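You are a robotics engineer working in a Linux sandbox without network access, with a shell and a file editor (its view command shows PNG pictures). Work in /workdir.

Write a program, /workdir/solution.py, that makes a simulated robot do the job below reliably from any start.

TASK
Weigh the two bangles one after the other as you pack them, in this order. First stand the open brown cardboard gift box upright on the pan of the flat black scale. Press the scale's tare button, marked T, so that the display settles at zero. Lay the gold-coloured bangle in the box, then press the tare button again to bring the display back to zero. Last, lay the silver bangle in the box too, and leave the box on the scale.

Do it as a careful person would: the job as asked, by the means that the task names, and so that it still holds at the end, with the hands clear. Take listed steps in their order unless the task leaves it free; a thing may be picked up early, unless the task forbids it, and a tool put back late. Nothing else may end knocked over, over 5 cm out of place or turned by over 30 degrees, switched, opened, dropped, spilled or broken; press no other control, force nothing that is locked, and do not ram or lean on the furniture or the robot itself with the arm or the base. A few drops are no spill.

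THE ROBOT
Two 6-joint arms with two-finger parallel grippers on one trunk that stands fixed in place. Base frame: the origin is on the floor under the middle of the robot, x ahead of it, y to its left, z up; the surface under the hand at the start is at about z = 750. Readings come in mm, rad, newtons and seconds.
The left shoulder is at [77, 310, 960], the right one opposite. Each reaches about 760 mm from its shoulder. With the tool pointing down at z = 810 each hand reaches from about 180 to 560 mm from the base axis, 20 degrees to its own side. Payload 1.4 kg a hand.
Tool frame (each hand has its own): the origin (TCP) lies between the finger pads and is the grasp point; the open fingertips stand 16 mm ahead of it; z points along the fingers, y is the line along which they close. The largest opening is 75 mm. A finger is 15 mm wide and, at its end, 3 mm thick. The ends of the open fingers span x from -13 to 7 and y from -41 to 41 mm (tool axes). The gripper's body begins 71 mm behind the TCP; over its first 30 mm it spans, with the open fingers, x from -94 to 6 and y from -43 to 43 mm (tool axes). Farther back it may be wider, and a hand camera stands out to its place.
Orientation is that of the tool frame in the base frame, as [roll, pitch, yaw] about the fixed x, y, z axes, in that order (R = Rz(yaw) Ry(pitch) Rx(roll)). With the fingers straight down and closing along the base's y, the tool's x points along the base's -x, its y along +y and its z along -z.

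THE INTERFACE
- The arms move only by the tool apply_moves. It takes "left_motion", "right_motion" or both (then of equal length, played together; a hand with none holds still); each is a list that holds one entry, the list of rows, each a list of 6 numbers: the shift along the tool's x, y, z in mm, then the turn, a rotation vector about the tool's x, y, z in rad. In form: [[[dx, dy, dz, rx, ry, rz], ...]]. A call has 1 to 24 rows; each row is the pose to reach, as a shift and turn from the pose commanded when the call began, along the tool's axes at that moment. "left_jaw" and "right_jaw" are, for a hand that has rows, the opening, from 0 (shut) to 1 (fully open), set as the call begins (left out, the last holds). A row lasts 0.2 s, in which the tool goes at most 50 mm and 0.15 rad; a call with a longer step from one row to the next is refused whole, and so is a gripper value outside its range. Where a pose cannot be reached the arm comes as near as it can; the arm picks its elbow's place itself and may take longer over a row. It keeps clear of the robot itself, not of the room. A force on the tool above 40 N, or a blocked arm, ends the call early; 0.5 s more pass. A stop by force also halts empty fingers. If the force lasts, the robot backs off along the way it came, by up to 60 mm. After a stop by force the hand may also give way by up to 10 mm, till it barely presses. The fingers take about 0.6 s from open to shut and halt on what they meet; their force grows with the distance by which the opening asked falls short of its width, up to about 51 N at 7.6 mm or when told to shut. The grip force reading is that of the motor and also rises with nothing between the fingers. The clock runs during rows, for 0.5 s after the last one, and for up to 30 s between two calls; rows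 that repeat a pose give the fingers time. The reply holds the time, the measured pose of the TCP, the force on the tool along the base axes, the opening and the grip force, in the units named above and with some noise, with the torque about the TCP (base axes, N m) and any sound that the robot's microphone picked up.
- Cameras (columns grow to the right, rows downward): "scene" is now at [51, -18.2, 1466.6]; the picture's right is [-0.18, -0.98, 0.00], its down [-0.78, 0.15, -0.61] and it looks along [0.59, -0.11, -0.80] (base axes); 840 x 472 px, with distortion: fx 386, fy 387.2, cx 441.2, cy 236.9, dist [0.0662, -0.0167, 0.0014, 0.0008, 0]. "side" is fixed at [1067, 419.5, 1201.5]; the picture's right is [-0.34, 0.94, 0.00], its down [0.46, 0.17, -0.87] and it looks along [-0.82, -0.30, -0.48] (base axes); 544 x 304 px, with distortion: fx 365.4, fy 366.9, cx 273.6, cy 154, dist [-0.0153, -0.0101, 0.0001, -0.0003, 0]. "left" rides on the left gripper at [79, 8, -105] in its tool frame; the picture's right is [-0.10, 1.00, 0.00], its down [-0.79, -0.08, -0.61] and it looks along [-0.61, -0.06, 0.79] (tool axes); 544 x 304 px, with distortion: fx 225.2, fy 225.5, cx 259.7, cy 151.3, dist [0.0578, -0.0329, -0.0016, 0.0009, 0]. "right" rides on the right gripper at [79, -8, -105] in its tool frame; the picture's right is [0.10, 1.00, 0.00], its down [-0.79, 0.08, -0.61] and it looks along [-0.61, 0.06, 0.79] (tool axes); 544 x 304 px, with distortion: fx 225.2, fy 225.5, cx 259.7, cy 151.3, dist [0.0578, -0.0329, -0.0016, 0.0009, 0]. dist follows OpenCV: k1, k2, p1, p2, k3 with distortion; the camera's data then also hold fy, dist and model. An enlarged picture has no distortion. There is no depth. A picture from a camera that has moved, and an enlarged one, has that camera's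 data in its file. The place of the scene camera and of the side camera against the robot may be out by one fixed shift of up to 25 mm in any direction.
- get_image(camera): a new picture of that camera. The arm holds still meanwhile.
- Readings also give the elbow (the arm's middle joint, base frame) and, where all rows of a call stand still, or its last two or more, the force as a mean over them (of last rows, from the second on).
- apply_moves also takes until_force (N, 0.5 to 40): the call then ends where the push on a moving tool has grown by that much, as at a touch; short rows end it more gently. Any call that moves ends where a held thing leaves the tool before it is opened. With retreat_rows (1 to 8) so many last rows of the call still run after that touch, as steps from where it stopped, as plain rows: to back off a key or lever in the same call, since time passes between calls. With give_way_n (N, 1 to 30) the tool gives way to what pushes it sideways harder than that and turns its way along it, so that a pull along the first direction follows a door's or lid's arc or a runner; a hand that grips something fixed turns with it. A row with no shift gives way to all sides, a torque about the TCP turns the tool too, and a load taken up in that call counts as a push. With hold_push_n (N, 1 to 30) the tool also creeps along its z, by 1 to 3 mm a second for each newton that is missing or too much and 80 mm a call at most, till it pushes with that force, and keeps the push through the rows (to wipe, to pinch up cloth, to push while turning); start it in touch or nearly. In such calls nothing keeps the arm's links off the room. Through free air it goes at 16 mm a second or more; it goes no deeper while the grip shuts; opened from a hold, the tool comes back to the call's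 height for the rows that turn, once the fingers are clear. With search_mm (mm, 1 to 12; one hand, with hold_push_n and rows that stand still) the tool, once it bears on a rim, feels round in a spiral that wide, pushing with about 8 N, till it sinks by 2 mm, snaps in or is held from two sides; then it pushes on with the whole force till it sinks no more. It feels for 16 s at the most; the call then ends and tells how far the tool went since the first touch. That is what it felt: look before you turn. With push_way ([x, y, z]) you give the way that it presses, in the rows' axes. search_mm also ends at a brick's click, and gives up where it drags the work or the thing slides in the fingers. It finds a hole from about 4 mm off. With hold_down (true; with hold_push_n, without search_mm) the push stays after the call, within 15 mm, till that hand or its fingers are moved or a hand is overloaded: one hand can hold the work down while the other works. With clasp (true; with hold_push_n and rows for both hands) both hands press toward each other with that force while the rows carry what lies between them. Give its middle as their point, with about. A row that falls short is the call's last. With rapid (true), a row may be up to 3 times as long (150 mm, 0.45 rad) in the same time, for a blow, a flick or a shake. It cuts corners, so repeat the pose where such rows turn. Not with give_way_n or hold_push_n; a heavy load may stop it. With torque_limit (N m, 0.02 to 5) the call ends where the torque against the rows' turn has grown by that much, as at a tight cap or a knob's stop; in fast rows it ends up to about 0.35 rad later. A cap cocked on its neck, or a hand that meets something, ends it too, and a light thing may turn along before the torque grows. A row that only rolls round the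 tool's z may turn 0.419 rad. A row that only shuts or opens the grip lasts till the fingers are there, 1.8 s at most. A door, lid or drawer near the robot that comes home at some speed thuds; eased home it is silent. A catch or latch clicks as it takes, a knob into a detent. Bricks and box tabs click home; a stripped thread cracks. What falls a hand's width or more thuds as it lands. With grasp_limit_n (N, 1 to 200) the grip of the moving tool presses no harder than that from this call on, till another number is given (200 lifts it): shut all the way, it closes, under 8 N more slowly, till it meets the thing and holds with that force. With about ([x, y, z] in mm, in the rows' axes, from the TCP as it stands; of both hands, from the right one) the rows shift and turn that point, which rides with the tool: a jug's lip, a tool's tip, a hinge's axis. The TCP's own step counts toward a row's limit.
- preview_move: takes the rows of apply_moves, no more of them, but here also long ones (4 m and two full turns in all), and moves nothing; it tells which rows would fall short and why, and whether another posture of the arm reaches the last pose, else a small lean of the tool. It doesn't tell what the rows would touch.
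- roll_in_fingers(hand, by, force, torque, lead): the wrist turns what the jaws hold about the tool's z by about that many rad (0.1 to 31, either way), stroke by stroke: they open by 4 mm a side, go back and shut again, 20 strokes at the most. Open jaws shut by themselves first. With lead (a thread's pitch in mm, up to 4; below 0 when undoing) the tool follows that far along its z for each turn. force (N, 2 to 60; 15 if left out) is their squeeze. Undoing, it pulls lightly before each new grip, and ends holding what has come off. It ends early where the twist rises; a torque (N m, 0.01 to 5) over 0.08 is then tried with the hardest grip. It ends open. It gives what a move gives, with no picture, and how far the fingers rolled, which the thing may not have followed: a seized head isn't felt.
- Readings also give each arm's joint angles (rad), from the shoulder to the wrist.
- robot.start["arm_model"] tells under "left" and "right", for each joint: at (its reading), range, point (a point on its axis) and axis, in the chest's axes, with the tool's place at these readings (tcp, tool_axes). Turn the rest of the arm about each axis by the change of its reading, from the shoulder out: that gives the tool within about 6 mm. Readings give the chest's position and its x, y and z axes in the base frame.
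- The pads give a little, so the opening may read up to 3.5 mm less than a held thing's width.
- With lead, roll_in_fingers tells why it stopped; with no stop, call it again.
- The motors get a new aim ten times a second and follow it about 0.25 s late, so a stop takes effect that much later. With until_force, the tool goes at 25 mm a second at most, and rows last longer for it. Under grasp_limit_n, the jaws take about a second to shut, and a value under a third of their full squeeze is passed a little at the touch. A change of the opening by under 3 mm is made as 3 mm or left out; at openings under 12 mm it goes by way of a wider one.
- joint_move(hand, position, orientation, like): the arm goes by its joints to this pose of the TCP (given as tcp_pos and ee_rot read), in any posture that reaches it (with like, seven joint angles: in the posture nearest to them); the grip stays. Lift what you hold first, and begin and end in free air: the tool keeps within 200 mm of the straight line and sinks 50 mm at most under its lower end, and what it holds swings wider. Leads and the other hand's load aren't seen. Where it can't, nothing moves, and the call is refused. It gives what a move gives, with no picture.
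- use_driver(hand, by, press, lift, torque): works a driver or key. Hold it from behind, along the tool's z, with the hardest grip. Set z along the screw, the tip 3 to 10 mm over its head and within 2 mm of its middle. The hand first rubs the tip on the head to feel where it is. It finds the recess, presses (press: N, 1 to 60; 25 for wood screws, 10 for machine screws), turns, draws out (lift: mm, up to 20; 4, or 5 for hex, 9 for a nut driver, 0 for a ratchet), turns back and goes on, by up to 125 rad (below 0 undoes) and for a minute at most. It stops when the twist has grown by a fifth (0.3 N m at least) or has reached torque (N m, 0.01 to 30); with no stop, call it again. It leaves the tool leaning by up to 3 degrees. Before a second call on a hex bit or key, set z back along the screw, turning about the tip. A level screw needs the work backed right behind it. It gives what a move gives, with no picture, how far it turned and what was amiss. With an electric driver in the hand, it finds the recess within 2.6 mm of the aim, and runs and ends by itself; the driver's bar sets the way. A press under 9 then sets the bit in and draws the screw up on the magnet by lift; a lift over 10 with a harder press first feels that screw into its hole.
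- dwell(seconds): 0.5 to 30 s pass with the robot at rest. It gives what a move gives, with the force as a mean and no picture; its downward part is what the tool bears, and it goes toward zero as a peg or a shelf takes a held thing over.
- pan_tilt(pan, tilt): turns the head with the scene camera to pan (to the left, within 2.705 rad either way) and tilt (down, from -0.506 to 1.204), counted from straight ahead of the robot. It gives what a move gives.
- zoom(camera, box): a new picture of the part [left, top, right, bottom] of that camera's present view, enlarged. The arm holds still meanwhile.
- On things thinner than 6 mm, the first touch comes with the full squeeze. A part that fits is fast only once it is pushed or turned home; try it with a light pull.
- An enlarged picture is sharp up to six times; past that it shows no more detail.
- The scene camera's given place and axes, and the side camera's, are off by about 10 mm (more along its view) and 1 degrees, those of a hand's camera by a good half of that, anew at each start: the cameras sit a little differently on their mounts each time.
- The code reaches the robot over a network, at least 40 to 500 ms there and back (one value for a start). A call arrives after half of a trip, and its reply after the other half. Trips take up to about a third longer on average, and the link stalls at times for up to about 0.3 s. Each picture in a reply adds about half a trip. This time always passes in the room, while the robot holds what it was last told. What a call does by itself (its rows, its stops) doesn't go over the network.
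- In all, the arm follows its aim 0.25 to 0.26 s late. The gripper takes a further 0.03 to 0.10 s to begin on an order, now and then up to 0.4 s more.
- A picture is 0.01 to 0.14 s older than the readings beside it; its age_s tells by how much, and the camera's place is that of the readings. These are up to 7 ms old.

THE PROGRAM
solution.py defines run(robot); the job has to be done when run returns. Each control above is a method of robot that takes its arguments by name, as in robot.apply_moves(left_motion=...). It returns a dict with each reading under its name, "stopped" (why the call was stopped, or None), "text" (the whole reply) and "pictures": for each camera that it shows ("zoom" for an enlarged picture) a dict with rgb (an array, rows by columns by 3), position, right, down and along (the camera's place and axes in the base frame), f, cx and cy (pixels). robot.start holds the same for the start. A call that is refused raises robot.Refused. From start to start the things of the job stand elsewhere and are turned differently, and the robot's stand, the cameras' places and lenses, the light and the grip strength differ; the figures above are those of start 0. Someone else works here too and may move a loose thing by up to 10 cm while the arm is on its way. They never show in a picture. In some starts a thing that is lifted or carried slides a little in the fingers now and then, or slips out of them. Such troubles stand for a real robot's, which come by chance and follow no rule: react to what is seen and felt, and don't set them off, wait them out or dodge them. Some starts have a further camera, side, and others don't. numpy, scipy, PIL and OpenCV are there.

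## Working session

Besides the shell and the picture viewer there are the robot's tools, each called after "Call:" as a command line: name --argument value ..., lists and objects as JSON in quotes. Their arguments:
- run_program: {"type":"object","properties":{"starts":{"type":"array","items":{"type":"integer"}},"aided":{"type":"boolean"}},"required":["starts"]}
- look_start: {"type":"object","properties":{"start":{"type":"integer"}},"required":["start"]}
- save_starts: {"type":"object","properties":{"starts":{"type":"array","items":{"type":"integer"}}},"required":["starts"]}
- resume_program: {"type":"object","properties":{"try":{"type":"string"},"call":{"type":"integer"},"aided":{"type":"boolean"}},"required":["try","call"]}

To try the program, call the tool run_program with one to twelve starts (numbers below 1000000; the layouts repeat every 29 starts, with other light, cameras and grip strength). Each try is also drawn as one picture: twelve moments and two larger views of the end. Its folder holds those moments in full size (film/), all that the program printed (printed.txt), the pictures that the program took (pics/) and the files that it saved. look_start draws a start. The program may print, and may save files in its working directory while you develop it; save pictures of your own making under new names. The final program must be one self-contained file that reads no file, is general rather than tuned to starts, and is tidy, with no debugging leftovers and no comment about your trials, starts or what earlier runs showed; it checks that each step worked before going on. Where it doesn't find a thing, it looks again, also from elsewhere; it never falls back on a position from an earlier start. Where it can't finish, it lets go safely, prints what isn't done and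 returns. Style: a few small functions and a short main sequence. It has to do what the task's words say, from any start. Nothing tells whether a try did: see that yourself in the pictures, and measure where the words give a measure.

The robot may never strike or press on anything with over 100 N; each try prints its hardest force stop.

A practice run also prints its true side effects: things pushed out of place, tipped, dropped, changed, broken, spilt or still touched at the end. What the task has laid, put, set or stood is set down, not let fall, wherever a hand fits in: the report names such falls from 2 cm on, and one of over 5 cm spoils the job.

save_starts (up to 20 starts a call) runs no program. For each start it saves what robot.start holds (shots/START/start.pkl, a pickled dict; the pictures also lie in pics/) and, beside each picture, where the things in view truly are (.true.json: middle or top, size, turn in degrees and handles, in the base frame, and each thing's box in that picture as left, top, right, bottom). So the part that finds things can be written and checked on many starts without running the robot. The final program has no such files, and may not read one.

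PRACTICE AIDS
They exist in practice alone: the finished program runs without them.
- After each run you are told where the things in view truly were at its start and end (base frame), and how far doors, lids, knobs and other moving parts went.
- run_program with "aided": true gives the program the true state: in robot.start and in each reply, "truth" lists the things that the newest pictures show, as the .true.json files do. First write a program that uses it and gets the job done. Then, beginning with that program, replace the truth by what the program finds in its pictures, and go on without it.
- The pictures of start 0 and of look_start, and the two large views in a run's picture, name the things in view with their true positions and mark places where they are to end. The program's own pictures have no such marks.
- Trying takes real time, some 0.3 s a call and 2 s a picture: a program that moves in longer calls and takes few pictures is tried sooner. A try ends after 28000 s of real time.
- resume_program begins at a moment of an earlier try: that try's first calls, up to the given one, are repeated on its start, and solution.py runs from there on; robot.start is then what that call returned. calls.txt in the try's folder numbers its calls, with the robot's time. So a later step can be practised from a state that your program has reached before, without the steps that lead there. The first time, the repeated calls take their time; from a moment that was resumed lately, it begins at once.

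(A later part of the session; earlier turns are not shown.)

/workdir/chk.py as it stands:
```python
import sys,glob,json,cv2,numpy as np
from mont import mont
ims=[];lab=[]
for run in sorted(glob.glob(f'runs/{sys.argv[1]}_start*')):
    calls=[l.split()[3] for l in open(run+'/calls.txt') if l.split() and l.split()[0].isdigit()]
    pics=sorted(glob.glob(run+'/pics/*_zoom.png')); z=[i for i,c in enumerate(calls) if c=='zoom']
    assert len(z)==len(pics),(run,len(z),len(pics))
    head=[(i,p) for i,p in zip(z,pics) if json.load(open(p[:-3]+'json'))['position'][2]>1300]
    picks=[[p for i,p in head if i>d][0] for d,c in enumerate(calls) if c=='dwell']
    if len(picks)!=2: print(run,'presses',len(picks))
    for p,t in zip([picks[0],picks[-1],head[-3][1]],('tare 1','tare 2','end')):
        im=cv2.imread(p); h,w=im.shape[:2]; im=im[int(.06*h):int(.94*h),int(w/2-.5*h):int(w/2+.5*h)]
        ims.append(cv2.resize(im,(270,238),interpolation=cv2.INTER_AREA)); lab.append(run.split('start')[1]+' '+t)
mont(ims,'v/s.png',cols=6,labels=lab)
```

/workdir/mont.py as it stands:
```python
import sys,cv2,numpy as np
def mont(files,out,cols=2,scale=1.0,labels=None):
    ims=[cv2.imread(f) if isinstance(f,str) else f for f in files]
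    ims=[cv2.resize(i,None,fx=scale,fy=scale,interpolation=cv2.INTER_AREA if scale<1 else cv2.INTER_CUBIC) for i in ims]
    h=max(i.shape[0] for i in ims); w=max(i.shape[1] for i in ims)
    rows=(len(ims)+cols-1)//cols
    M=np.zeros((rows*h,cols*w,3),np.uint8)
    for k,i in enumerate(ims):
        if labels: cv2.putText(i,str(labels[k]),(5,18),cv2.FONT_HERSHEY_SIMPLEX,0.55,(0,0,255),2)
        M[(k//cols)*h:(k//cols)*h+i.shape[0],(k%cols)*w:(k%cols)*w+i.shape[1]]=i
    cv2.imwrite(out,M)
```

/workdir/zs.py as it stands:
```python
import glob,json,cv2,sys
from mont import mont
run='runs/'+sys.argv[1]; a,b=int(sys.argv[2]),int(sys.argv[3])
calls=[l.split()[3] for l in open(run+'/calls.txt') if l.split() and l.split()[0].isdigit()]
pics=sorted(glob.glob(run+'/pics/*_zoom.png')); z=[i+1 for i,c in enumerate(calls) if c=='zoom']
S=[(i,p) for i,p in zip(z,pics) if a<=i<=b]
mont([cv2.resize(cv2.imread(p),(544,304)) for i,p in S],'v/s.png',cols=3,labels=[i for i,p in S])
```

Call:
run_program --starts '[273,274,275,276,277,278,279,280,281,282,283,284]'

```text
start 273: the program ran to its end; ended at 272 s after 173 calls; force stops 0; side effects: none; picture: runs/047_start273/film.png
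truly, at the start (base frame, mm): gift box middle [706.0, 93.0, 764.0], turned -148.0 degrees; kitchen scale pan top [479.0, -55.0, 768.0], turned -135.0 degrees; kitchen scale tare button middle [367.0, -21.0, 769.0], slid to -0.0 (shut 0.0, open 2.0); brass bangle middle [233.0, -205.0, 752.0], turned -60.0 degrees; gift box top [706.0, 93.0, 751.0], turned -148.0 degrees; silver bangle middle [327.0, -146.0, 752.0], turned 157.0 degrees; kitchen scale middle [467.0, -42.0, 759.0], turned -135.0 degrees; pliers middle [524.0, -294.0, 758.0], turned -65.0 degrees; teaspoon middle [417.0, -417.0, 757.0], turned -50.0 degrees; ruler middle [509.0, -410.0, 751.0], turned -43.0 degrees
truly, at the end (base frame, mm): gift box middle [481.0, -55.0, 782.0], turned -136.0 degrees; kitchen scale pan top [479.0, -55.0, 768.0], turned -135.0 degrees; kitchen scale tare button middle [367.0, -21.0, 769.0], slid to -0.0 (shut 0.0, open 2.0); brass bangle middle [483.0, -63.0, 772.0], turned 10.0 degrees; gift box top [481.0, -55.0, 769.0], turned -136.0 degrees; silver bangle middle [482.0, -51.0, 777.0], turned 160.0 degrees
truly, parts that move: kitchen scale tare button slides from 0 (shut) to 2 (open) mm: -0 at the start, -0 to 1.8 on the way, -0 at the end; bead organiser lid turns from 0 (shut) to 110 (open) degrees: -0 at the start, -0 to -0 on the way, -0 at the end; middle second bead cabinet drawer slides from 0 (shut) to 125 (open) mm: 0 at the start, 0 to 0 on the way, 0 at the end; middle left bead cabinet drawer slides from 0 (shut) to 125 (open) mm: 0 at the start, 0 to 0 on the way, 0 at the end; top left bead cabinet drawer slides from 0 (shut) to 125 (open) mm: 0 at the start, 0 to 0 on the way, 0 at the end; bottom second bead cabinet drawer slides from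 0 (shut) to 125 (open) mm: 0 at the start, 0 to 0 on the way, 0 at the end
Done: both bangles are weighed and lie in the box on the scale.

start 274: the program ran to its end; ended at 321 s after 177 calls; force stops 0; side effects: none; picture: runs/047_start274/film.png
truly, at the start (base frame, mm): gift box middle [617.0, 226.0, 764.0], turned 54.0 degrees; kitchen scale pan top [515.0, -20.0, 768.0], turned -135.0 degrees; kitchen scale tare button middle [402.0, 15.0, 769.0], slid to -0.0 (shut 0.0, open 2.0); brass bangle middle [298.0, -105.0, 752.0], turned -60.0 degrees; gift box top [617.0, 226.0, 751.0], turned 54.0 degrees; silver bangle middle [351.0, -267.0, 752.0], turned 105.0 degrees; pliers middle [559.0, -259.0, 758.0], turned -65.0 degrees; teaspoon middle [453.0, -382.0, 757.0], turned -50.0 degrees; kitchen scale middle [502.0, -7.0, 759.0], turned -135.0 degrees; ruler middle [544.0, -375.0, 751.0], turned -43.0 degrees
truly, at the end (base frame, mm): gift box middle [511.0, -22.0, 782.0], turned 58.0 degrees; kitchen scale pan top [515.0, -20.0, 768.0], turned -135.0 degrees; kitchen scale tare button middle [402.0, 15.0, 769.0], slid to -0.0 (shut 0.0, open 2.0); brass bangle middle [517.0, -21.0, 772.0], turned -23.0 degrees; gift box top [511.0, -22.0, 769.0], turned 58.0 degrees; silver bangle middle [517.0, -18.0, 777.0], turned 121.0 degrees
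truly, parts that move: kitchen scale tare button slides from 0 (shut) to 2 (open) mm: -0 at the start, -0 to 1.9 on the way, -0 at the end; bead organiser lid turns from 0 (shut) to 110 (open) degrees: -0 at the start, -0 to -0 on the way, -0 at the end; top third bead cabinet drawer slides from 0 (shut) to 125 (open) mm: 0 at the start, 0 to 0 on the way, 0 at the end; middle third bead cabinet drawer slides from 0 (shut) to 125 (open) mm: 0 at the start, 0 to 0 on the way, 0 at the end; top second bead cabinet drawer slides from 0 (shut) to 125 (open) mm: 0 at the start, 0 to 0 on the way, 0 at the end; middle second bead cabinet drawer slides from 0 (shut) to 125 (open) mm: 0 at the start, 0 to 0 on the way, 0 at the end; bottom second bead cabinet drawer slides from 0 (shut) to 125 (open) mm: 0 at the start, 0 to 0 on the way, 0 at the end
Done: both bangles are weighed and lie in the box on the scale.

start 275: the program ran to its end; ended at 275 s after 168 calls; force stops 0; side effects: none; picture: runs/047_start275/film.png
truly, at the start (base frame, mm): gift box middle [719.0, 210.0, 764.0], turned -18.0 degrees; kitchen scale pan top [515.0, 51.0, 768.0], turned -135.0 degrees; kitchen scale tare button middle [402.0, 86.0, 769.0], slid to -0.0 (shut 0.0, open 2.0); brass bangle middle [332.0, 34.0, 752.0], turned -123.0 degrees; gift box top [719.0, 210.0, 751.0], turned -18.0 degrees; silver bangle middle [315.0, -140.0, 752.0], turned -44.0 degrees; kitchen scale middle [502.0, 64.0, 759.0], turned -135.0 degrees; pliers middle [559.0, -188.0, 758.0], turned -65.0 degrees; teaspoon middle [453.0, -311.0, 757.0], turned -50.0 degrees; ruler middle [544.0, -304.0, 751.0], turned -43.0 degrees; 10 mm green pearl bead middle [773.0, -208.0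, 759.0], turned -108.0 degrees
truly, at the end (base frame, mm): gift box middle [510.0, 53.0, 782.0], turned 17.0 degrees; kitchen scale pan top [515.0, 51.0, 768.0], turned -135.0 degrees; kitchen scale tare button middle [402.0, 86.0, 769.0], slid to -0.0 (shut 0.0, open 2.0); brass bangle middle [513.0, 53.0, 772.0], turned -141.0 degrees; gift box top [510.0, 53.0, 769.0], turned 17.0 degrees; silver bangle middle [512.0, 53.0, 777.0], turned 30.0 degrees
truly, parts that move: kitchen scale tare button slides from 0 (shut) to 2 (open) mm: -0 at the start, -0 to 1.4 on the way, -0 at the end; bead organiser lid turns from 0 (shut) to 110 (open) degrees: -0 at the start, -0 to -0 on the way, -0 at the end
Done: both bangles are weighed and lie in the box on the scale.

start 276: the program ran to its end; ended at 275 s after 158 calls; force stops 0; side effects: none; picture: runs/047_start276/film.png
truly, at the start (base frame, mm): gift box middle [694.0, 154.0, 764.0], turned 118.0 degrees; kitchen scale pan top [550.0, 16.0, 768.0], turned -135.0 degrees; kitchen scale tare button middle [438.0, 50.0, 769.0], slid to -0.0 (shut 0.0, open 2.0); brass bangle middle [317.0, -103.0, 752.0], turned -160.0 degrees; gift box top [694.0, 154.0, 751.0], turned 118.0 degrees; silver bangle middle [416.0, -175.0, 752.0], turned 149.0 degrees; kitchen scale middle [537.0, 28.0, 759.0], turned -135.0 degrees; teaspoon middle [488.0, -346.0, 757.0], turned -50.0 degrees; pliers middle [595.0, -223.0, 758.0], turned -65.0 degrees; ruler middle [580.0, -339.0, 751.0], turned -43.0 degrees
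truly, at the end (base frame, mm): gift box middle [545.0, 14.0, 782.0], turned 82.0 degrees; kitchen scale pan top [550.0, 16.0, 768.0], turned -135.0 degrees; kitchen scale tare button middle [438.0, 50.0, 769.0], slid to -0.0 (shut 0.0, open 2.0); brass bangle middle [550.0, 13.0, 772.0], turned -131.0 degrees; gift box top [545.0, 14.0, 769.0], turned 82.0 degrees; silver bangle middle [550.0, 15.0, 777.0], turned 158.0 degrees
truly, parts that move: kitchen scale tare button slides from 0 (shut) to 2 (open) mm: -0 at the start, -0 to 1.1 on the way, -0 at the end; bead organiser lid turns from 0 (shut) to 110 (open) degrees: -0 at the start, -0 to -0 on the way, -0 at the end; middle left bead cabinet drawer slides from 0 (shut) to 125 (open) mm: 0 at the start, 0 to 0 on the way, 0 at the end; top right bead cabinet drawer slides from 0 (shut) to 125 (open) mm: 0 at the start, 0 to 0 on the way, 0 at the end; middle right bead cabinet drawer slides from 0 (shut) to 125 (open) mm: 0 at the start, 0 to 0 on the way, 0 at the end; top third bead cabinet drawer slides from 0 (shut) to 125 (open) mm: 0 at the start, 0 to 0 on the way, 0 at the end; bottom right bead cabinet drawer slides from 0 (shut) to 125 (open) mm: 0 at the start, 0 to 0 on the way, 0 at the end; middle third bead cabinet drawer slides from 0 (shut) to 125 (open) mm: 0 at the start, 0 to 0 on the way, 0 at the end
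Done: both bangles are weighed and lie in the box on the scale.

start 277: the program ran to its end; ended at 287 s after 171 calls; force stops 0; side effects: none; picture: runs/047_start277/film.png
truly, at the start (base frame, mm): gift box middle [662.0, 277.0, 764.0], turned 46.0 degrees; kitchen scale pan top [515.0, 51.0, 768.0], turned -135.0 degrees; kitchen scale tare button middle [402.0, 86.0, 769.0], slid to -0.0 (shut 0.0, open 2.0); brass bangle middle [245.0, -89.0, 752.0], turned -43.0 degrees; gift box top [662.0, 277.0, 751.0], turned 46.0 degrees; silver bangle middle [356.0, -161.0, 752.0], turned 179.0 degrees; kitchen scale middle [502.0, 64.0, 759.0], turned -135.0 degrees; pliers middle [559.0, -188.0, 758.0], turned -65.0 degrees; teaspoon middle [453.0, -311.0, 757.0], turned -50.0 degrees; ruler middle [545.0, -304.0, 751.0], turned -43.0 degrees
truly, at the end (base frame, mm): gift box middle [511.0, 54.0, 782.0], turned 14.0 degrees; kitchen scale pan top [515.0, 51.0, 768.0], turned -135.0 degrees; kitchen scale tare button middle [402.0, 86.0, 769.0], slid to -0.0 (shut 0.0, open 2.0); brass bangle middle [517.0, 50.0, 772.0], turned 90.0 degrees; gift box top [511.0, 54.0, 769.0], turned 14.0 degrees; silver bangle middle [510.0, 55.0, 777.0], turned -154.0 degrees
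truly, parts that move: kitchen scale tare button slides from 0 (shut) to 2 (open) mm: -0 at the start, -0 to 1.1 on the way, -0 at the end; bead organiser lid turns from 0 (shut) to 110 (open) degrees: -0 at the start, -0 to -0 on the way, -0 at the end
Done: both bangles are weighed and lie in the box on the scale.

start 278: the program ran to its end; ended at 278 s after 164 calls; force stops 0; side effects: none; picture: runs/047_start278/film.png
truly, at the start (base frame, mm): gift box middle [627.0, 221.0, 764.0], turned -164.0 degrees; kitchen scale pan top [550.0, 16.0, 768.0], turned -135.0 degrees; kitchen scale tare button middle [438.0, 50.0, 769.0], slid to -0.0 (shut 0.0, open 2.0); brass bangle middle [373.0, -20.0, 752.0], turned -155.0 degrees; gift box top [627.0, 221.0, 751.0], turned -164.0 degrees; silver bangle middle [359.0, -204.0, 752.0], turned 61.0 degrees; kitchen scale middle [537.0, 28.0, 759.0], turned -135.0 degrees; pliers middle [595.0, -223.0, 758.0], turned -65.0 degrees; teaspoon middle [488.0, -346.0, 757.0], turned -50.0 degrees; ruler middle [580.0, -339.0, 751.0], turned -43.0 degrees
truly, at the end (base frame, mm): gift box middle [540.0, 20.0, 782.0], turned -164.0 degrees; kitchen scale pan top [550.0, 16.0, 768.0], turned -135.0 degrees; kitchen scale tare button middle [438.0, 50.0, 769.0], slid to -0.0 (shut 0.0, open 2.0); brass bangle middle [549.0, 16.0, 772.0], turned -156.0 degrees; gift box top [540.0, 20.0, 769.0], turned -164.0 degrees; silver bangle middle [540.0, 22.0, 777.0], turned 66.0 degrees
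truly, parts that move: kitchen scale tare button slides from 0 (shut) to 2 (open) mm: -0 at the start, -0 to 1.7 on the way, -0 at the end; bead organiser lid turns from 0 (shut) to 110 (open) degrees: -0 at the start, -0 to -0 on the way, -0 at the end; middle left bead cabinet drawer slides from 0 (shut) to 125 (open) mm: 0 at the start, 0 to 0 on the way, 0 at the end; top right bead cabinet drawer slides from 0 (shut) to 125 (open) mm: 0 at the start, 0 to 0 on the way, 0 at the end; middle right bead cabinet drawer slides from 0 (shut) to 125 (open) mm: 0 at the start, 0 to 0 on the way, 0 at the end; top third bead cabinet drawer slides from 0 (shut) to 125 (open) mm: 0 at the start, 0 to 0 on the way, 0 at the end; middle third bead cabinet drawer slides from 0 (shut) to 125 (open) mm: 0 at the start, 0 to 0 on the way, 0 at the end; bottom right bead cabinet drawer slides from 0 (shut) to 125 (open) mm: 0 at the start, 0 to 0 on the way, 0 at the end
Done: both bangles are weighed and lie in the box on the scale.

start 279: the program ran to its end; ended at 295 s after 157 calls; force stops 0; side effects: none; picture: runs/047_start279/film.png
truly, at the start (base frame, mm): gift box middle [659.0, 165.0, 764.0], turned -53.0 degrees; kitchen scale pan top [550.0, 16.0, 768.0], turned -135.0 degrees; kitchen scale tare button middle [438.0, 50.0, 769.0], slid to -0.0 (shut 0.0, open 2.0); brass bangle middle [344.0, -117.0, 752.0], turned -139.0 degrees; gift box top [659.0, 165.0, 751.0], turned -53.0 degrees; silver bangle middle [437.0, -171.0, 752.0], turned -34.0 degrees; pliers middle [595.0, -223.0, 758.0], turned -65.0 degrees; teaspoon middle [488.0, -346.0, 757.0], turned -50.0 degrees; kitchen scale middle [537.0, 28.0, 759.0], turned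 -135.0 degrees; ruler middle [580.0, -339.0, 751.0], turned -43.0 degrees
truly, at the end (base frame, mm): gift box middle [544.0, 12.0, 782.0], turned -14.0 degrees; kitchen scale pan top [550.0, 16.0, 768.0], turned -135.0 degrees; kitchen scale tare button middle [438.0, 50.0, 769.0], slid to -0.0 (shut 0.0, open 2.0); brass bangle middle [547.0, 10.0, 772.0], turned -115.0 degrees; gift box top [544.0, 12.0, 769.0], turned -14.0 degrees; silver bangle middle [544.0, 14.0, 777.0], turned -31.0 degrees
truly, parts that move: kitchen scale tare button slides from 0 (shut) to 2 (open) mm: -0 at the start, -0 to 1.6 on the way, -0 at the end; bead organiser lid turns from 0 (shut) to 110 (open) degrees: -0 at the start, -0 to -0 on the way, -0 at the end; middle left bead cabinet drawer slides from 0 (shut) to 125 (open) mm: 0 at the start, 0 to 0 on the way, 0 at the end; top right bead cabinet drawer slides from 0 (shut) to 125 (open) mm: 0 at the start, 0 to 0 on the way, 0 at the end; middle right bead cabinet drawer slides from 0 (shut) to 125 (open) mm: 0 at the start, 0 to 0 on the way, 0 at the end; top third bead cabinet drawer slides from 0 (shut) to 125 (open) mm: 0 at the start, 0 to 0 on the way, 0 at the end; bottom right bead cabinet drawer slides from 0 (shut) to 125 (open) mm: 0 at the start, 0 to 0 on the way, 0 at the end; middle third bead cabinet drawer slides from 0 (shut) to 125 (open) mm: 0 at the start, 0 to 0 on the way, 0 at the end
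Done: both bangles are weighed and lie in the box on the scale.

start 280: the program ran to its end; ended at 267 s after 165 calls; force stops 0; side effects: none; picture: runs/047_start280/film.png
truly, at the start (base frame, mm): gift box middle [656.0, 143.0, 764.0], turned 163.0 degrees; kitchen scale pan top [550.0, 16.0, 768.0], turned -135.0 degrees; kitchen scale tare button middle [438.0, 50.0, 769.0], slid to -0.0 (shut 0.0, open 2.0); brass bangle middle [286.0, -116.0, 752.0], turned -176.0 degrees; gift box top [656.0, 143.0, 751.0], turned 163.0 degrees; silver bangle middle [482.0, -125.0, 752.0], turned 135.0 degrees; kitchen scale middle [537.0, 28.0, 759.0], turned -135.0 degrees; pliers middle [595.0, -223.0, 758.0], turned -65.0 degrees; teaspoon middle [488.0, -346.0, 757.0], turned -50.0 degrees; ruler middle [580.0, -339.0, 751.0], turned -43.0 degrees
truly, at the end (base frame, mm): gift box middle [542.0, 13.0, 782.0], turned 85.0 degrees; kitchen scale pan top [550.0, 16.0, 768.0], turned -135.0 degrees; kitchen scale tare button middle [438.0, 50.0, 769.0], slid to -0.0 (shut 0.0, open 2.0); brass bangle middle [549.0, 11.0, 772.0], turned -60.0 degrees; gift box top [542.0, 13.0, 769.0], turned 85.0 degrees; silver bangle middle [544.0, 17.0, 777.0], turned 132.0 degrees
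truly, parts that move: kitchen scale tare button slides from 0 (shut) to 2 (open) mm: -0 at the start, -0 to 1.5 on the way, -0 at the end; bead organiser lid turns from 0 (shut) to 110 (open) degrees: -0 at the start, -0 to -0 on the way, -0 at the end; middle left bead cabinet drawer slides from 0 (shut) to 125 (open) mm: 0 at the start, 0 to 0 on the way, 0 at the end; top right bead cabinet drawer slides from 0 (shut) to 125 (open) mm: 0 at the start, 0 to 0 on the way, 0 at the end; top third bead cabinet drawer slides from 0 (shut) to 125 (open) mm: 0 at the start, 0 to 0 on the way, 0 at the end
Done: both bangles are weighed and lie in the box on the scale.

start 281: the program ran to its end; ended at 294 s after 160 calls; force stops 0; side effects: none; picture: runs/047_start281/film.png
truly, at the start (base frame, mm): gift box middle [266.0, 611.0, 764.0], turned 15.0 degrees; kitchen scale pan top [328.0, 350.0, 768.0], turned -90.0 degrees; kitchen scale tare button middle [224.0, 295.0, 769.0], slid to -0.0 (shut 0.0, open 2.0); brass bangle middle [217.0, 63.0, 752.0], turned 159.0 degrees; gift box top [266.0, 611.0, 751.0], turned 15.0 degrees; silver bangle middle [328.0, 74.0, 752.0], turned 105.0 degrees; kitchen scale middle [310.0, 350.0, 759.0], turned -90.0 degrees; teaspoon middle [540.0, 50.0, 757.0], turned -5.0 degrees; pliers middle [528.0, 212.0, 758.0], turned -20.0 degrees; ruler middle [600.0, 120.0, 751.0], turned 2.0 degrees
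truly, at the end (base frame, mm): gift box middle [331.0, 349.0, 782.0], turned 17.0 degrees; kitchen scale pan top [328.0, 350.0, 768.0], turned -90.0 degrees; kitchen scale tare button middle [224.0, 295.0, 769.0], slid to -0.0 (shut 0.0, open 2.0); brass bangle middle [324.0, 350.0, 772.0], turned 165.0 degrees; gift box top [331.0, 349.0, 769.0], turned 17.0 degrees; silver bangle middle [327.0, 349.0, 777.0], turned 75.0 degrees
truly, parts that move: kitchen scale tare button slides from 0 (shut) to 2 (open) mm: -0 at the start, -0 to 2 on the way, -0 at the end; bead organiser lid turns from 0 (shut) to 110 (open) degrees: -0 at the start, -0 to -0 on the way, -0 at the end; 4 mm gold ring lid turns from 0 (shut) to 105 (open) degrees: -0 at the start, -0 to -0 on the way, -0 at the end; 4 mm silver ring lid turns from 0 (shut) to 105 (open) degrees: -0 at the start, -0 to -0 on the way, -0 at the end; 5 mm silver ring lid turns from 0 (shut) to 105 (open) degrees: -0 at the start, -0 to -0 on the way, -0 at the end; 6 mm gold ring lid turns from 0 (shut) to 105 (open) degrees: -0 at the start, -0 to -0 on the way, -0 at the end
Done: both bangles are weighed and lie in the box on the scale.

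start 282: the program ran to its end; ended at 274 s after 165 calls; force stops 0; side effects: none; picture: runs/047_start282/film.png
truly, at the start (base frame, mm): gift box middle [689.0, 228.0, 764.0], turned 148.0 degrees; kitchen scale pan top [515.0, -20.0, 768.0], turned -135.0 degrees; kitchen scale tare button middle [402.0, 15.0, 769.0], slid to -0.0 (shut 0.0, open 2.0); brass bangle middle [257.0, -120.0, 752.0], turned 34.0 degrees; gift box top [689.0, 228.0, 751.0], turned 148.0 degrees; silver bangle middle [393.0, -202.0, 752.0], turned 100.0 degrees; pliers middle [559.0, -259.0, 758.0], turned -65.0 degrees; kitchen scale middle [502.0, -7.0, 759.0], turned -135.0 degrees; teaspoon middle [453.0, -382.0, 757.0], turned -50.0 degrees; ruler middle [544.0, -375.0, 751.0], turned -43.0 degrees
truly, at the end (base frame, mm): gift box middle [512.0, -29.0, 782.0], turned 168.0 degrees; kitchen scale pan top [515.0, -20.0, 768.0], turned -135.0 degrees; kitchen scale tare button middle [402.0, 15.0, 769.0], slid to -0.0 (shut 0.0, open 2.0); brass bangle middle [515.0, -26.0, 772.0], turned -99.0 degrees; gift box top [512.0, -29.0, 769.0], turned 168.0 degrees; silver bangle middle [513.0, -24.0, 777.0], turned 107.0 degrees
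truly, parts that move: kitchen scale tare button slides from 0 (shut) to 2 (open) mm: -0 at the start, -0 to 2 on the way, -0 at the end; bead organiser lid turns from 0 (shut) to 110 (open) degrees: -0 at the start, -0 to -0 on the way, -0 at the end; 4 mm gold ring lid turns from 0 (shut) to 105 (open) degrees: -0 at the start, -0 to -0 on the way, -0 at the end; top right bead cabinet drawer slides from 0 (shut) to 125 (open) mm: 0 at the start, 0 to 0 on the way, 0 at the end; middle right bead cabinet drawer slides from 0 (shut) to 125 (open) mm: 0 at the start, 0 to 0 on the way, 0 at the end; top third bead cabinet drawer slides from 0 (shut) to 125 (open) mm: 0 at the start, 0 to 0 on the way, 0 at the end; middle third bead cabinet drawer slides from 0 (shut) to 125 (open) mm: 0 at the start, 0 to 0 on the way, 0 at the end; bottom right bead cabinet drawer slides from 0 (shut) to 125 (open) mm: 0 at the start, 0 to 0 on the way, 0 at the end
Done: both bangles are weighed and lie in the box on the scale.

start 283: the program ran to its end; ended at 278 s after 161 calls; force stops 0; side effects: none; picture: runs/047_start283/film.png
truly, at the start (base frame, mm): gift box middle [421.0, 697.0, 764.0], turned 66.0 degrees; kitchen scale pan top [428.0, 350.0, 768.0], turned -90.0 degrees; kitchen scale tare button middle [324.0, 295.0, 769.0], slid to -0.0 (shut 0.0, open 2.0); brass bangle middle [369.0, 73.0, 752.0], turned -138.0 degrees; gift box top [421.0, 697.0, 751.0], turned 66.0 degrees; silver bangle middle [408.0, 199.0, 752.0], turned 77.0 degrees; kitchen scale middle [410.0, 350.0, 759.0], turned -90.0 degrees; teaspoon middle [640.0, 50.0, 757.0], turned -5.0 degrees; pliers middle [628.0, 212.0, 758.0], turned -20.0 degrees
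truly, at the end (base frame, mm): gift box middle [430.0, 349.0, 782.0], turned 65.0 degrees; kitchen scale pan top [428.0, 350.0, 768.0], turned -90.0 degrees; kitchen scale tare button middle [324.0, 295.0, 769.0], slid to -0.0 (shut 0.0, open 2.0); brass bangle middle [424.0, 348.0, 772.0], turned -131.0 degrees; gift box top [430.0, 349.0, 769.0], turned 65.0 degrees; silver bangle middle [427.0, 348.0, 777.0], turned 88.0 degrees
truly, parts that move: kitchen scale tare button slides from 0 (shut) to 2 (open) mm: -0 at the start, -0 to 2 on the way, -0 at the end; bead organiser lid turns from 0 (shut) to 110 (open) degrees: -0 at the start, -0 to -0 on the way, -0 at the end; 6 mm gold ring lid turns from 0 (shut) to 105 (open) degrees: -0 at the start, -0 to -0 on the way, -0 at the end; 7 mm gold ring lid turns from 0 (shut) to 105 (open) degrees: -0 at the start, -0 to -0 on the way, -0 at the end
Done: both bangles are weighed and lie in the box on the scale.

start 284: the program ran to its end; ended at 269 s after 185 calls; force stops 0; side effects: none; picture: runs/047_start284/film.png
truly, at the start (base frame, mm): gift box middle [776.0, 182.0, 764.0], turned -162.0 degrees; kitchen scale pan top [585.0, -20.0, 768.0], turned -135.0 degrees; kitchen scale tare button middle [473.0, 15.0, 769.0], slid to -0.0 (shut 0.0, open 2.0); brass bangle middle [357.0, -88.0, 752.0], turned -96.0 degrees; gift box top [776.0, 182.0, 751.0], turned -162.0 degrees; silver bangle middle [441.0, -237.0, 752.0], turned -64.0 degrees; teaspoon middle [523.0, -382.0, 757.0], turned -50.0 degrees; pliers middle [630.0, -259.0, 758.0], turned -65.0 degrees; ruler middle [615.0, -375.0, 751.0], turned -43.0 degrees; kitchen scale middle [573.0, -7.0, 759.0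], turned -135.0 degrees
truly, at the end (base frame, mm): gift box middle [577.0, -21.0, 782.0], turned 171.0 degrees; kitchen scale pan top [585.0, -20.0, 768.0], turned -135.0 degrees; kitchen scale tare button middle [473.0, 15.0, 769.0], slid to -0.0 (shut 0.0, open 2.0); brass bangle middle [585.0, -15.0, 772.0], turned -101.0 degrees; gift box top [577.0, -21.0, 769.0], turned 171.0 degrees; silver bangle middle [578.0, -20.0, 777.0], turned -64.0 degrees
truly, parts that move: kitchen scale tare button slides from 0 (shut) to 2 (open) mm: -0 at the start, -0 to 1.9 on the way, -0 at the end; bead organiser lid turns from 0 (shut) to 110 (open) degrees: -0 at the start, -0 to -0 on the way, -0 at the end; top right bead cabinet drawer slides from 0 (shut) to 125 (open) mm: 0 at the start, 0 to 0 on the way, 0 at the end
Setback: the display isn't at zero
Done: both bangles are weighed and lie in the box on the scale.
```

```bash
cd /workdir && cmp solution.py final_v4.py && echo same && python3 chk.py 047 && cp v/s.png v/chk047.png && python3 chk.py 046 && cp v/s.png v/chk046.png && python3 zs.py 046_start265 43 59 && cp v/s.png v/z265.png; grep -n dwell runs/047_start284/calls.txt; grep -il -E "thud|crack" runs/04[67]_start*/* 2>/dev/null
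```

```text
same
runs/047_start284 presses 3
60:60 98.9 s dwell
82:82 128.3 s dwell
140:140 208.4 s dwell
```

View /workdir/v/chk047.png

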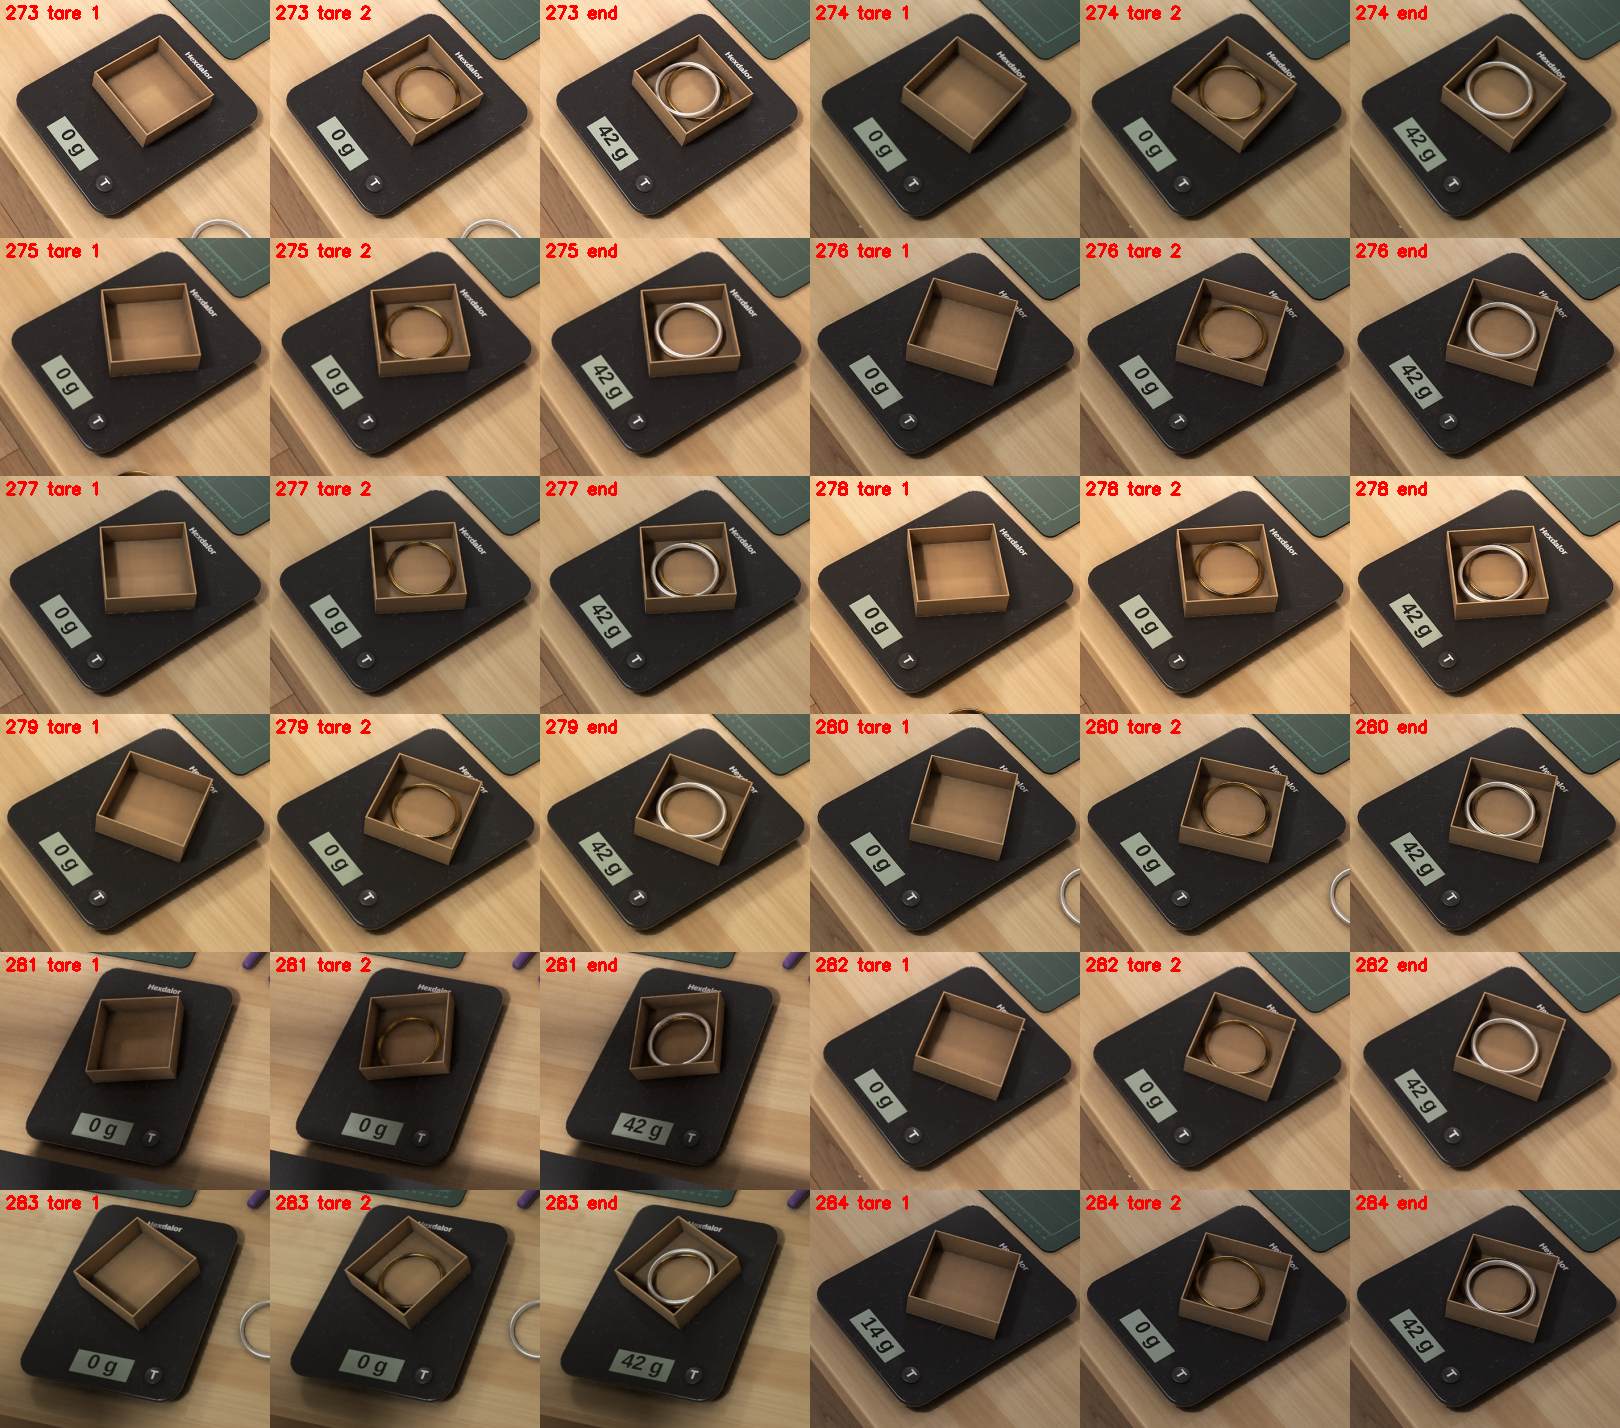

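View /workdir/v/z265.png

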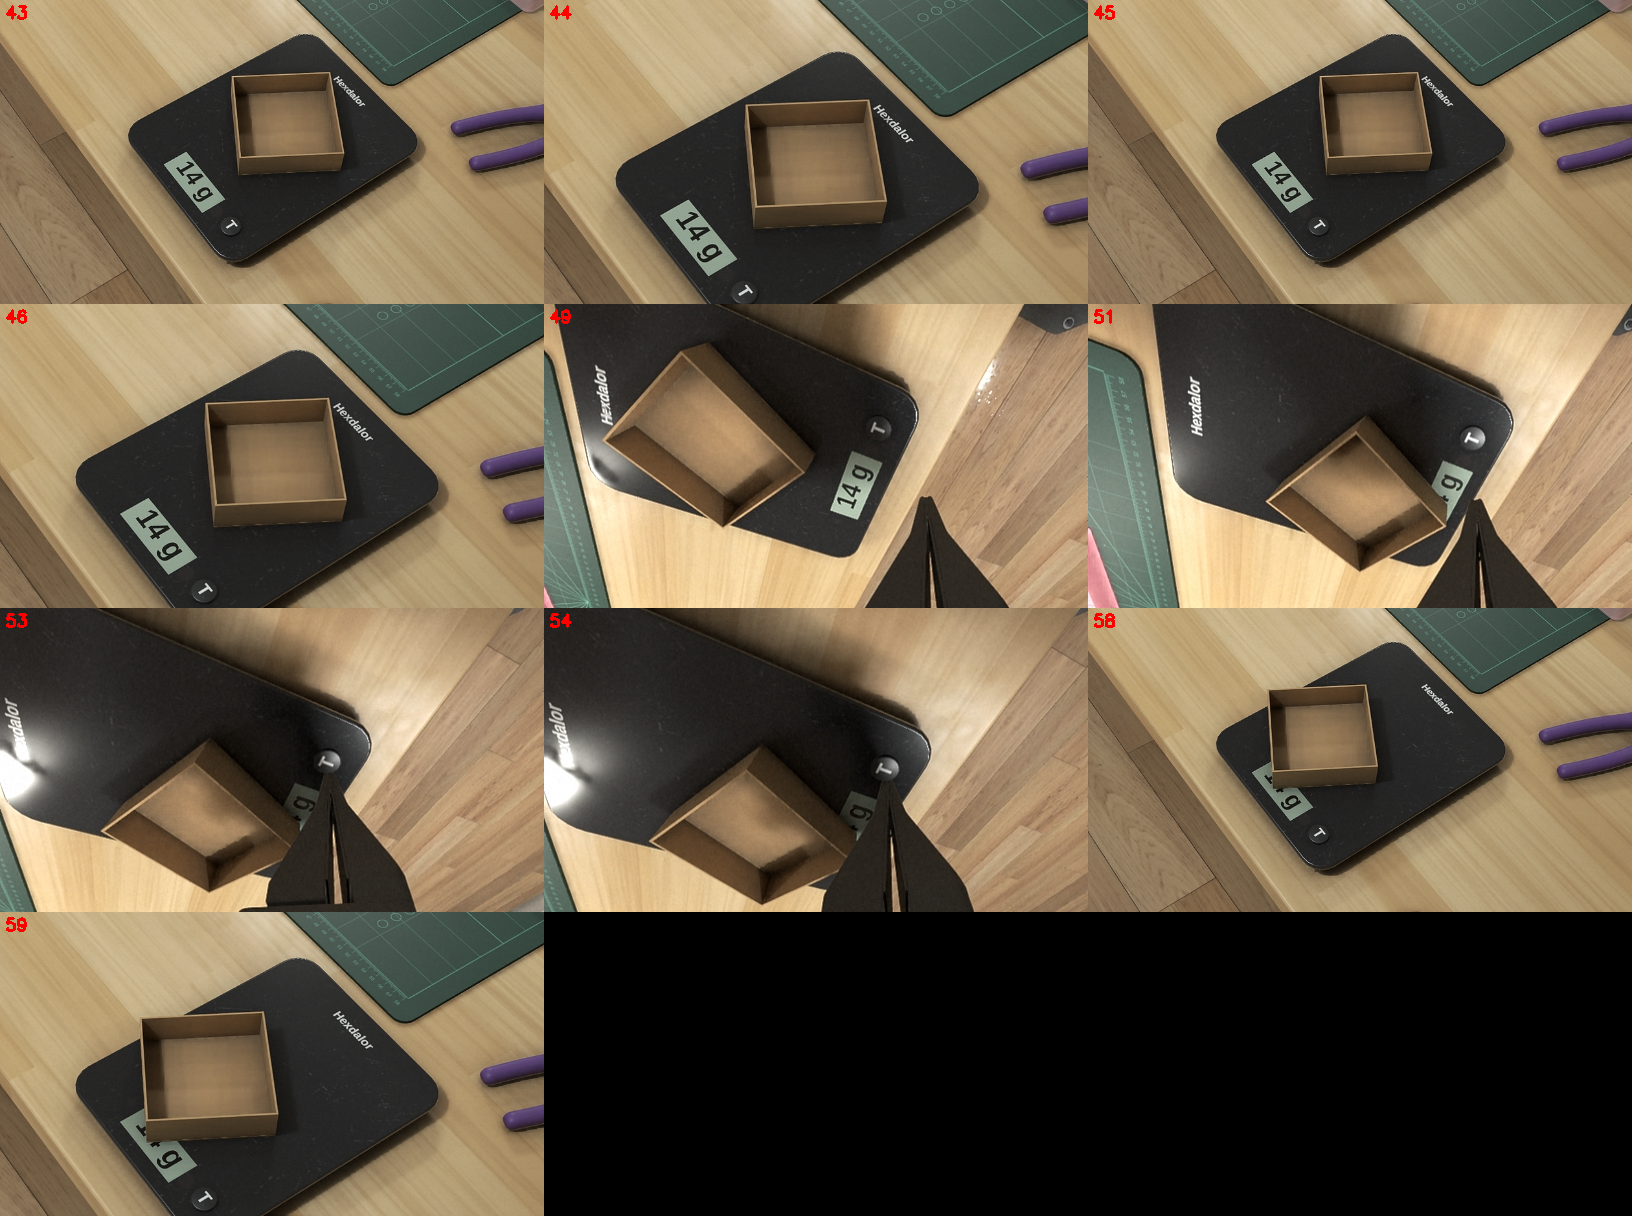

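```bash
cd /workdir && python3 zs.py 047_start284 48 92 && cp v/s.png v/z284.png; sed -n 50,84p runs/047_start284/calls.txt | tr '\n' ';'
```

```text
50 84.7 s apply_moves;51 87.5 s apply_moves;52 87.5 s zoom;53 89.5 s apply_moves;54 89.5 s zoom;55 91.7 s apply_moves;56 91.7 s zoom;57 93.0 s zoom;58 95.6 s apply_moves;59 96.8 s apply_moves;60 98.9 s dwell;61 99.0 s zoom;62 99.0 s zoom;63 101.0 s apply_moves;64 106.4 s apply_moves;65 109.6 s apply_moves;66 109.7 s zoom;67 109.8 s zoom;68 110.0 s zoom;69 110.1 s zoom;70 110.2 s zoom;71 115.8 s apply_moves;72 119.0 s apply_moves;73 119.0 s zoom;74 121.0 s apply_moves;75 121.1 s zoom;76 121.2 s zoom;77 122.3 s apply_moves;78 123.1 s apply_moves;79 123.9 s apply_moves;80 124.7 s apply_moves;81 126.2 s apply_moves;82 128.3 s dwell;83 128.4 s zoom;84 128.5 s zoom;
```

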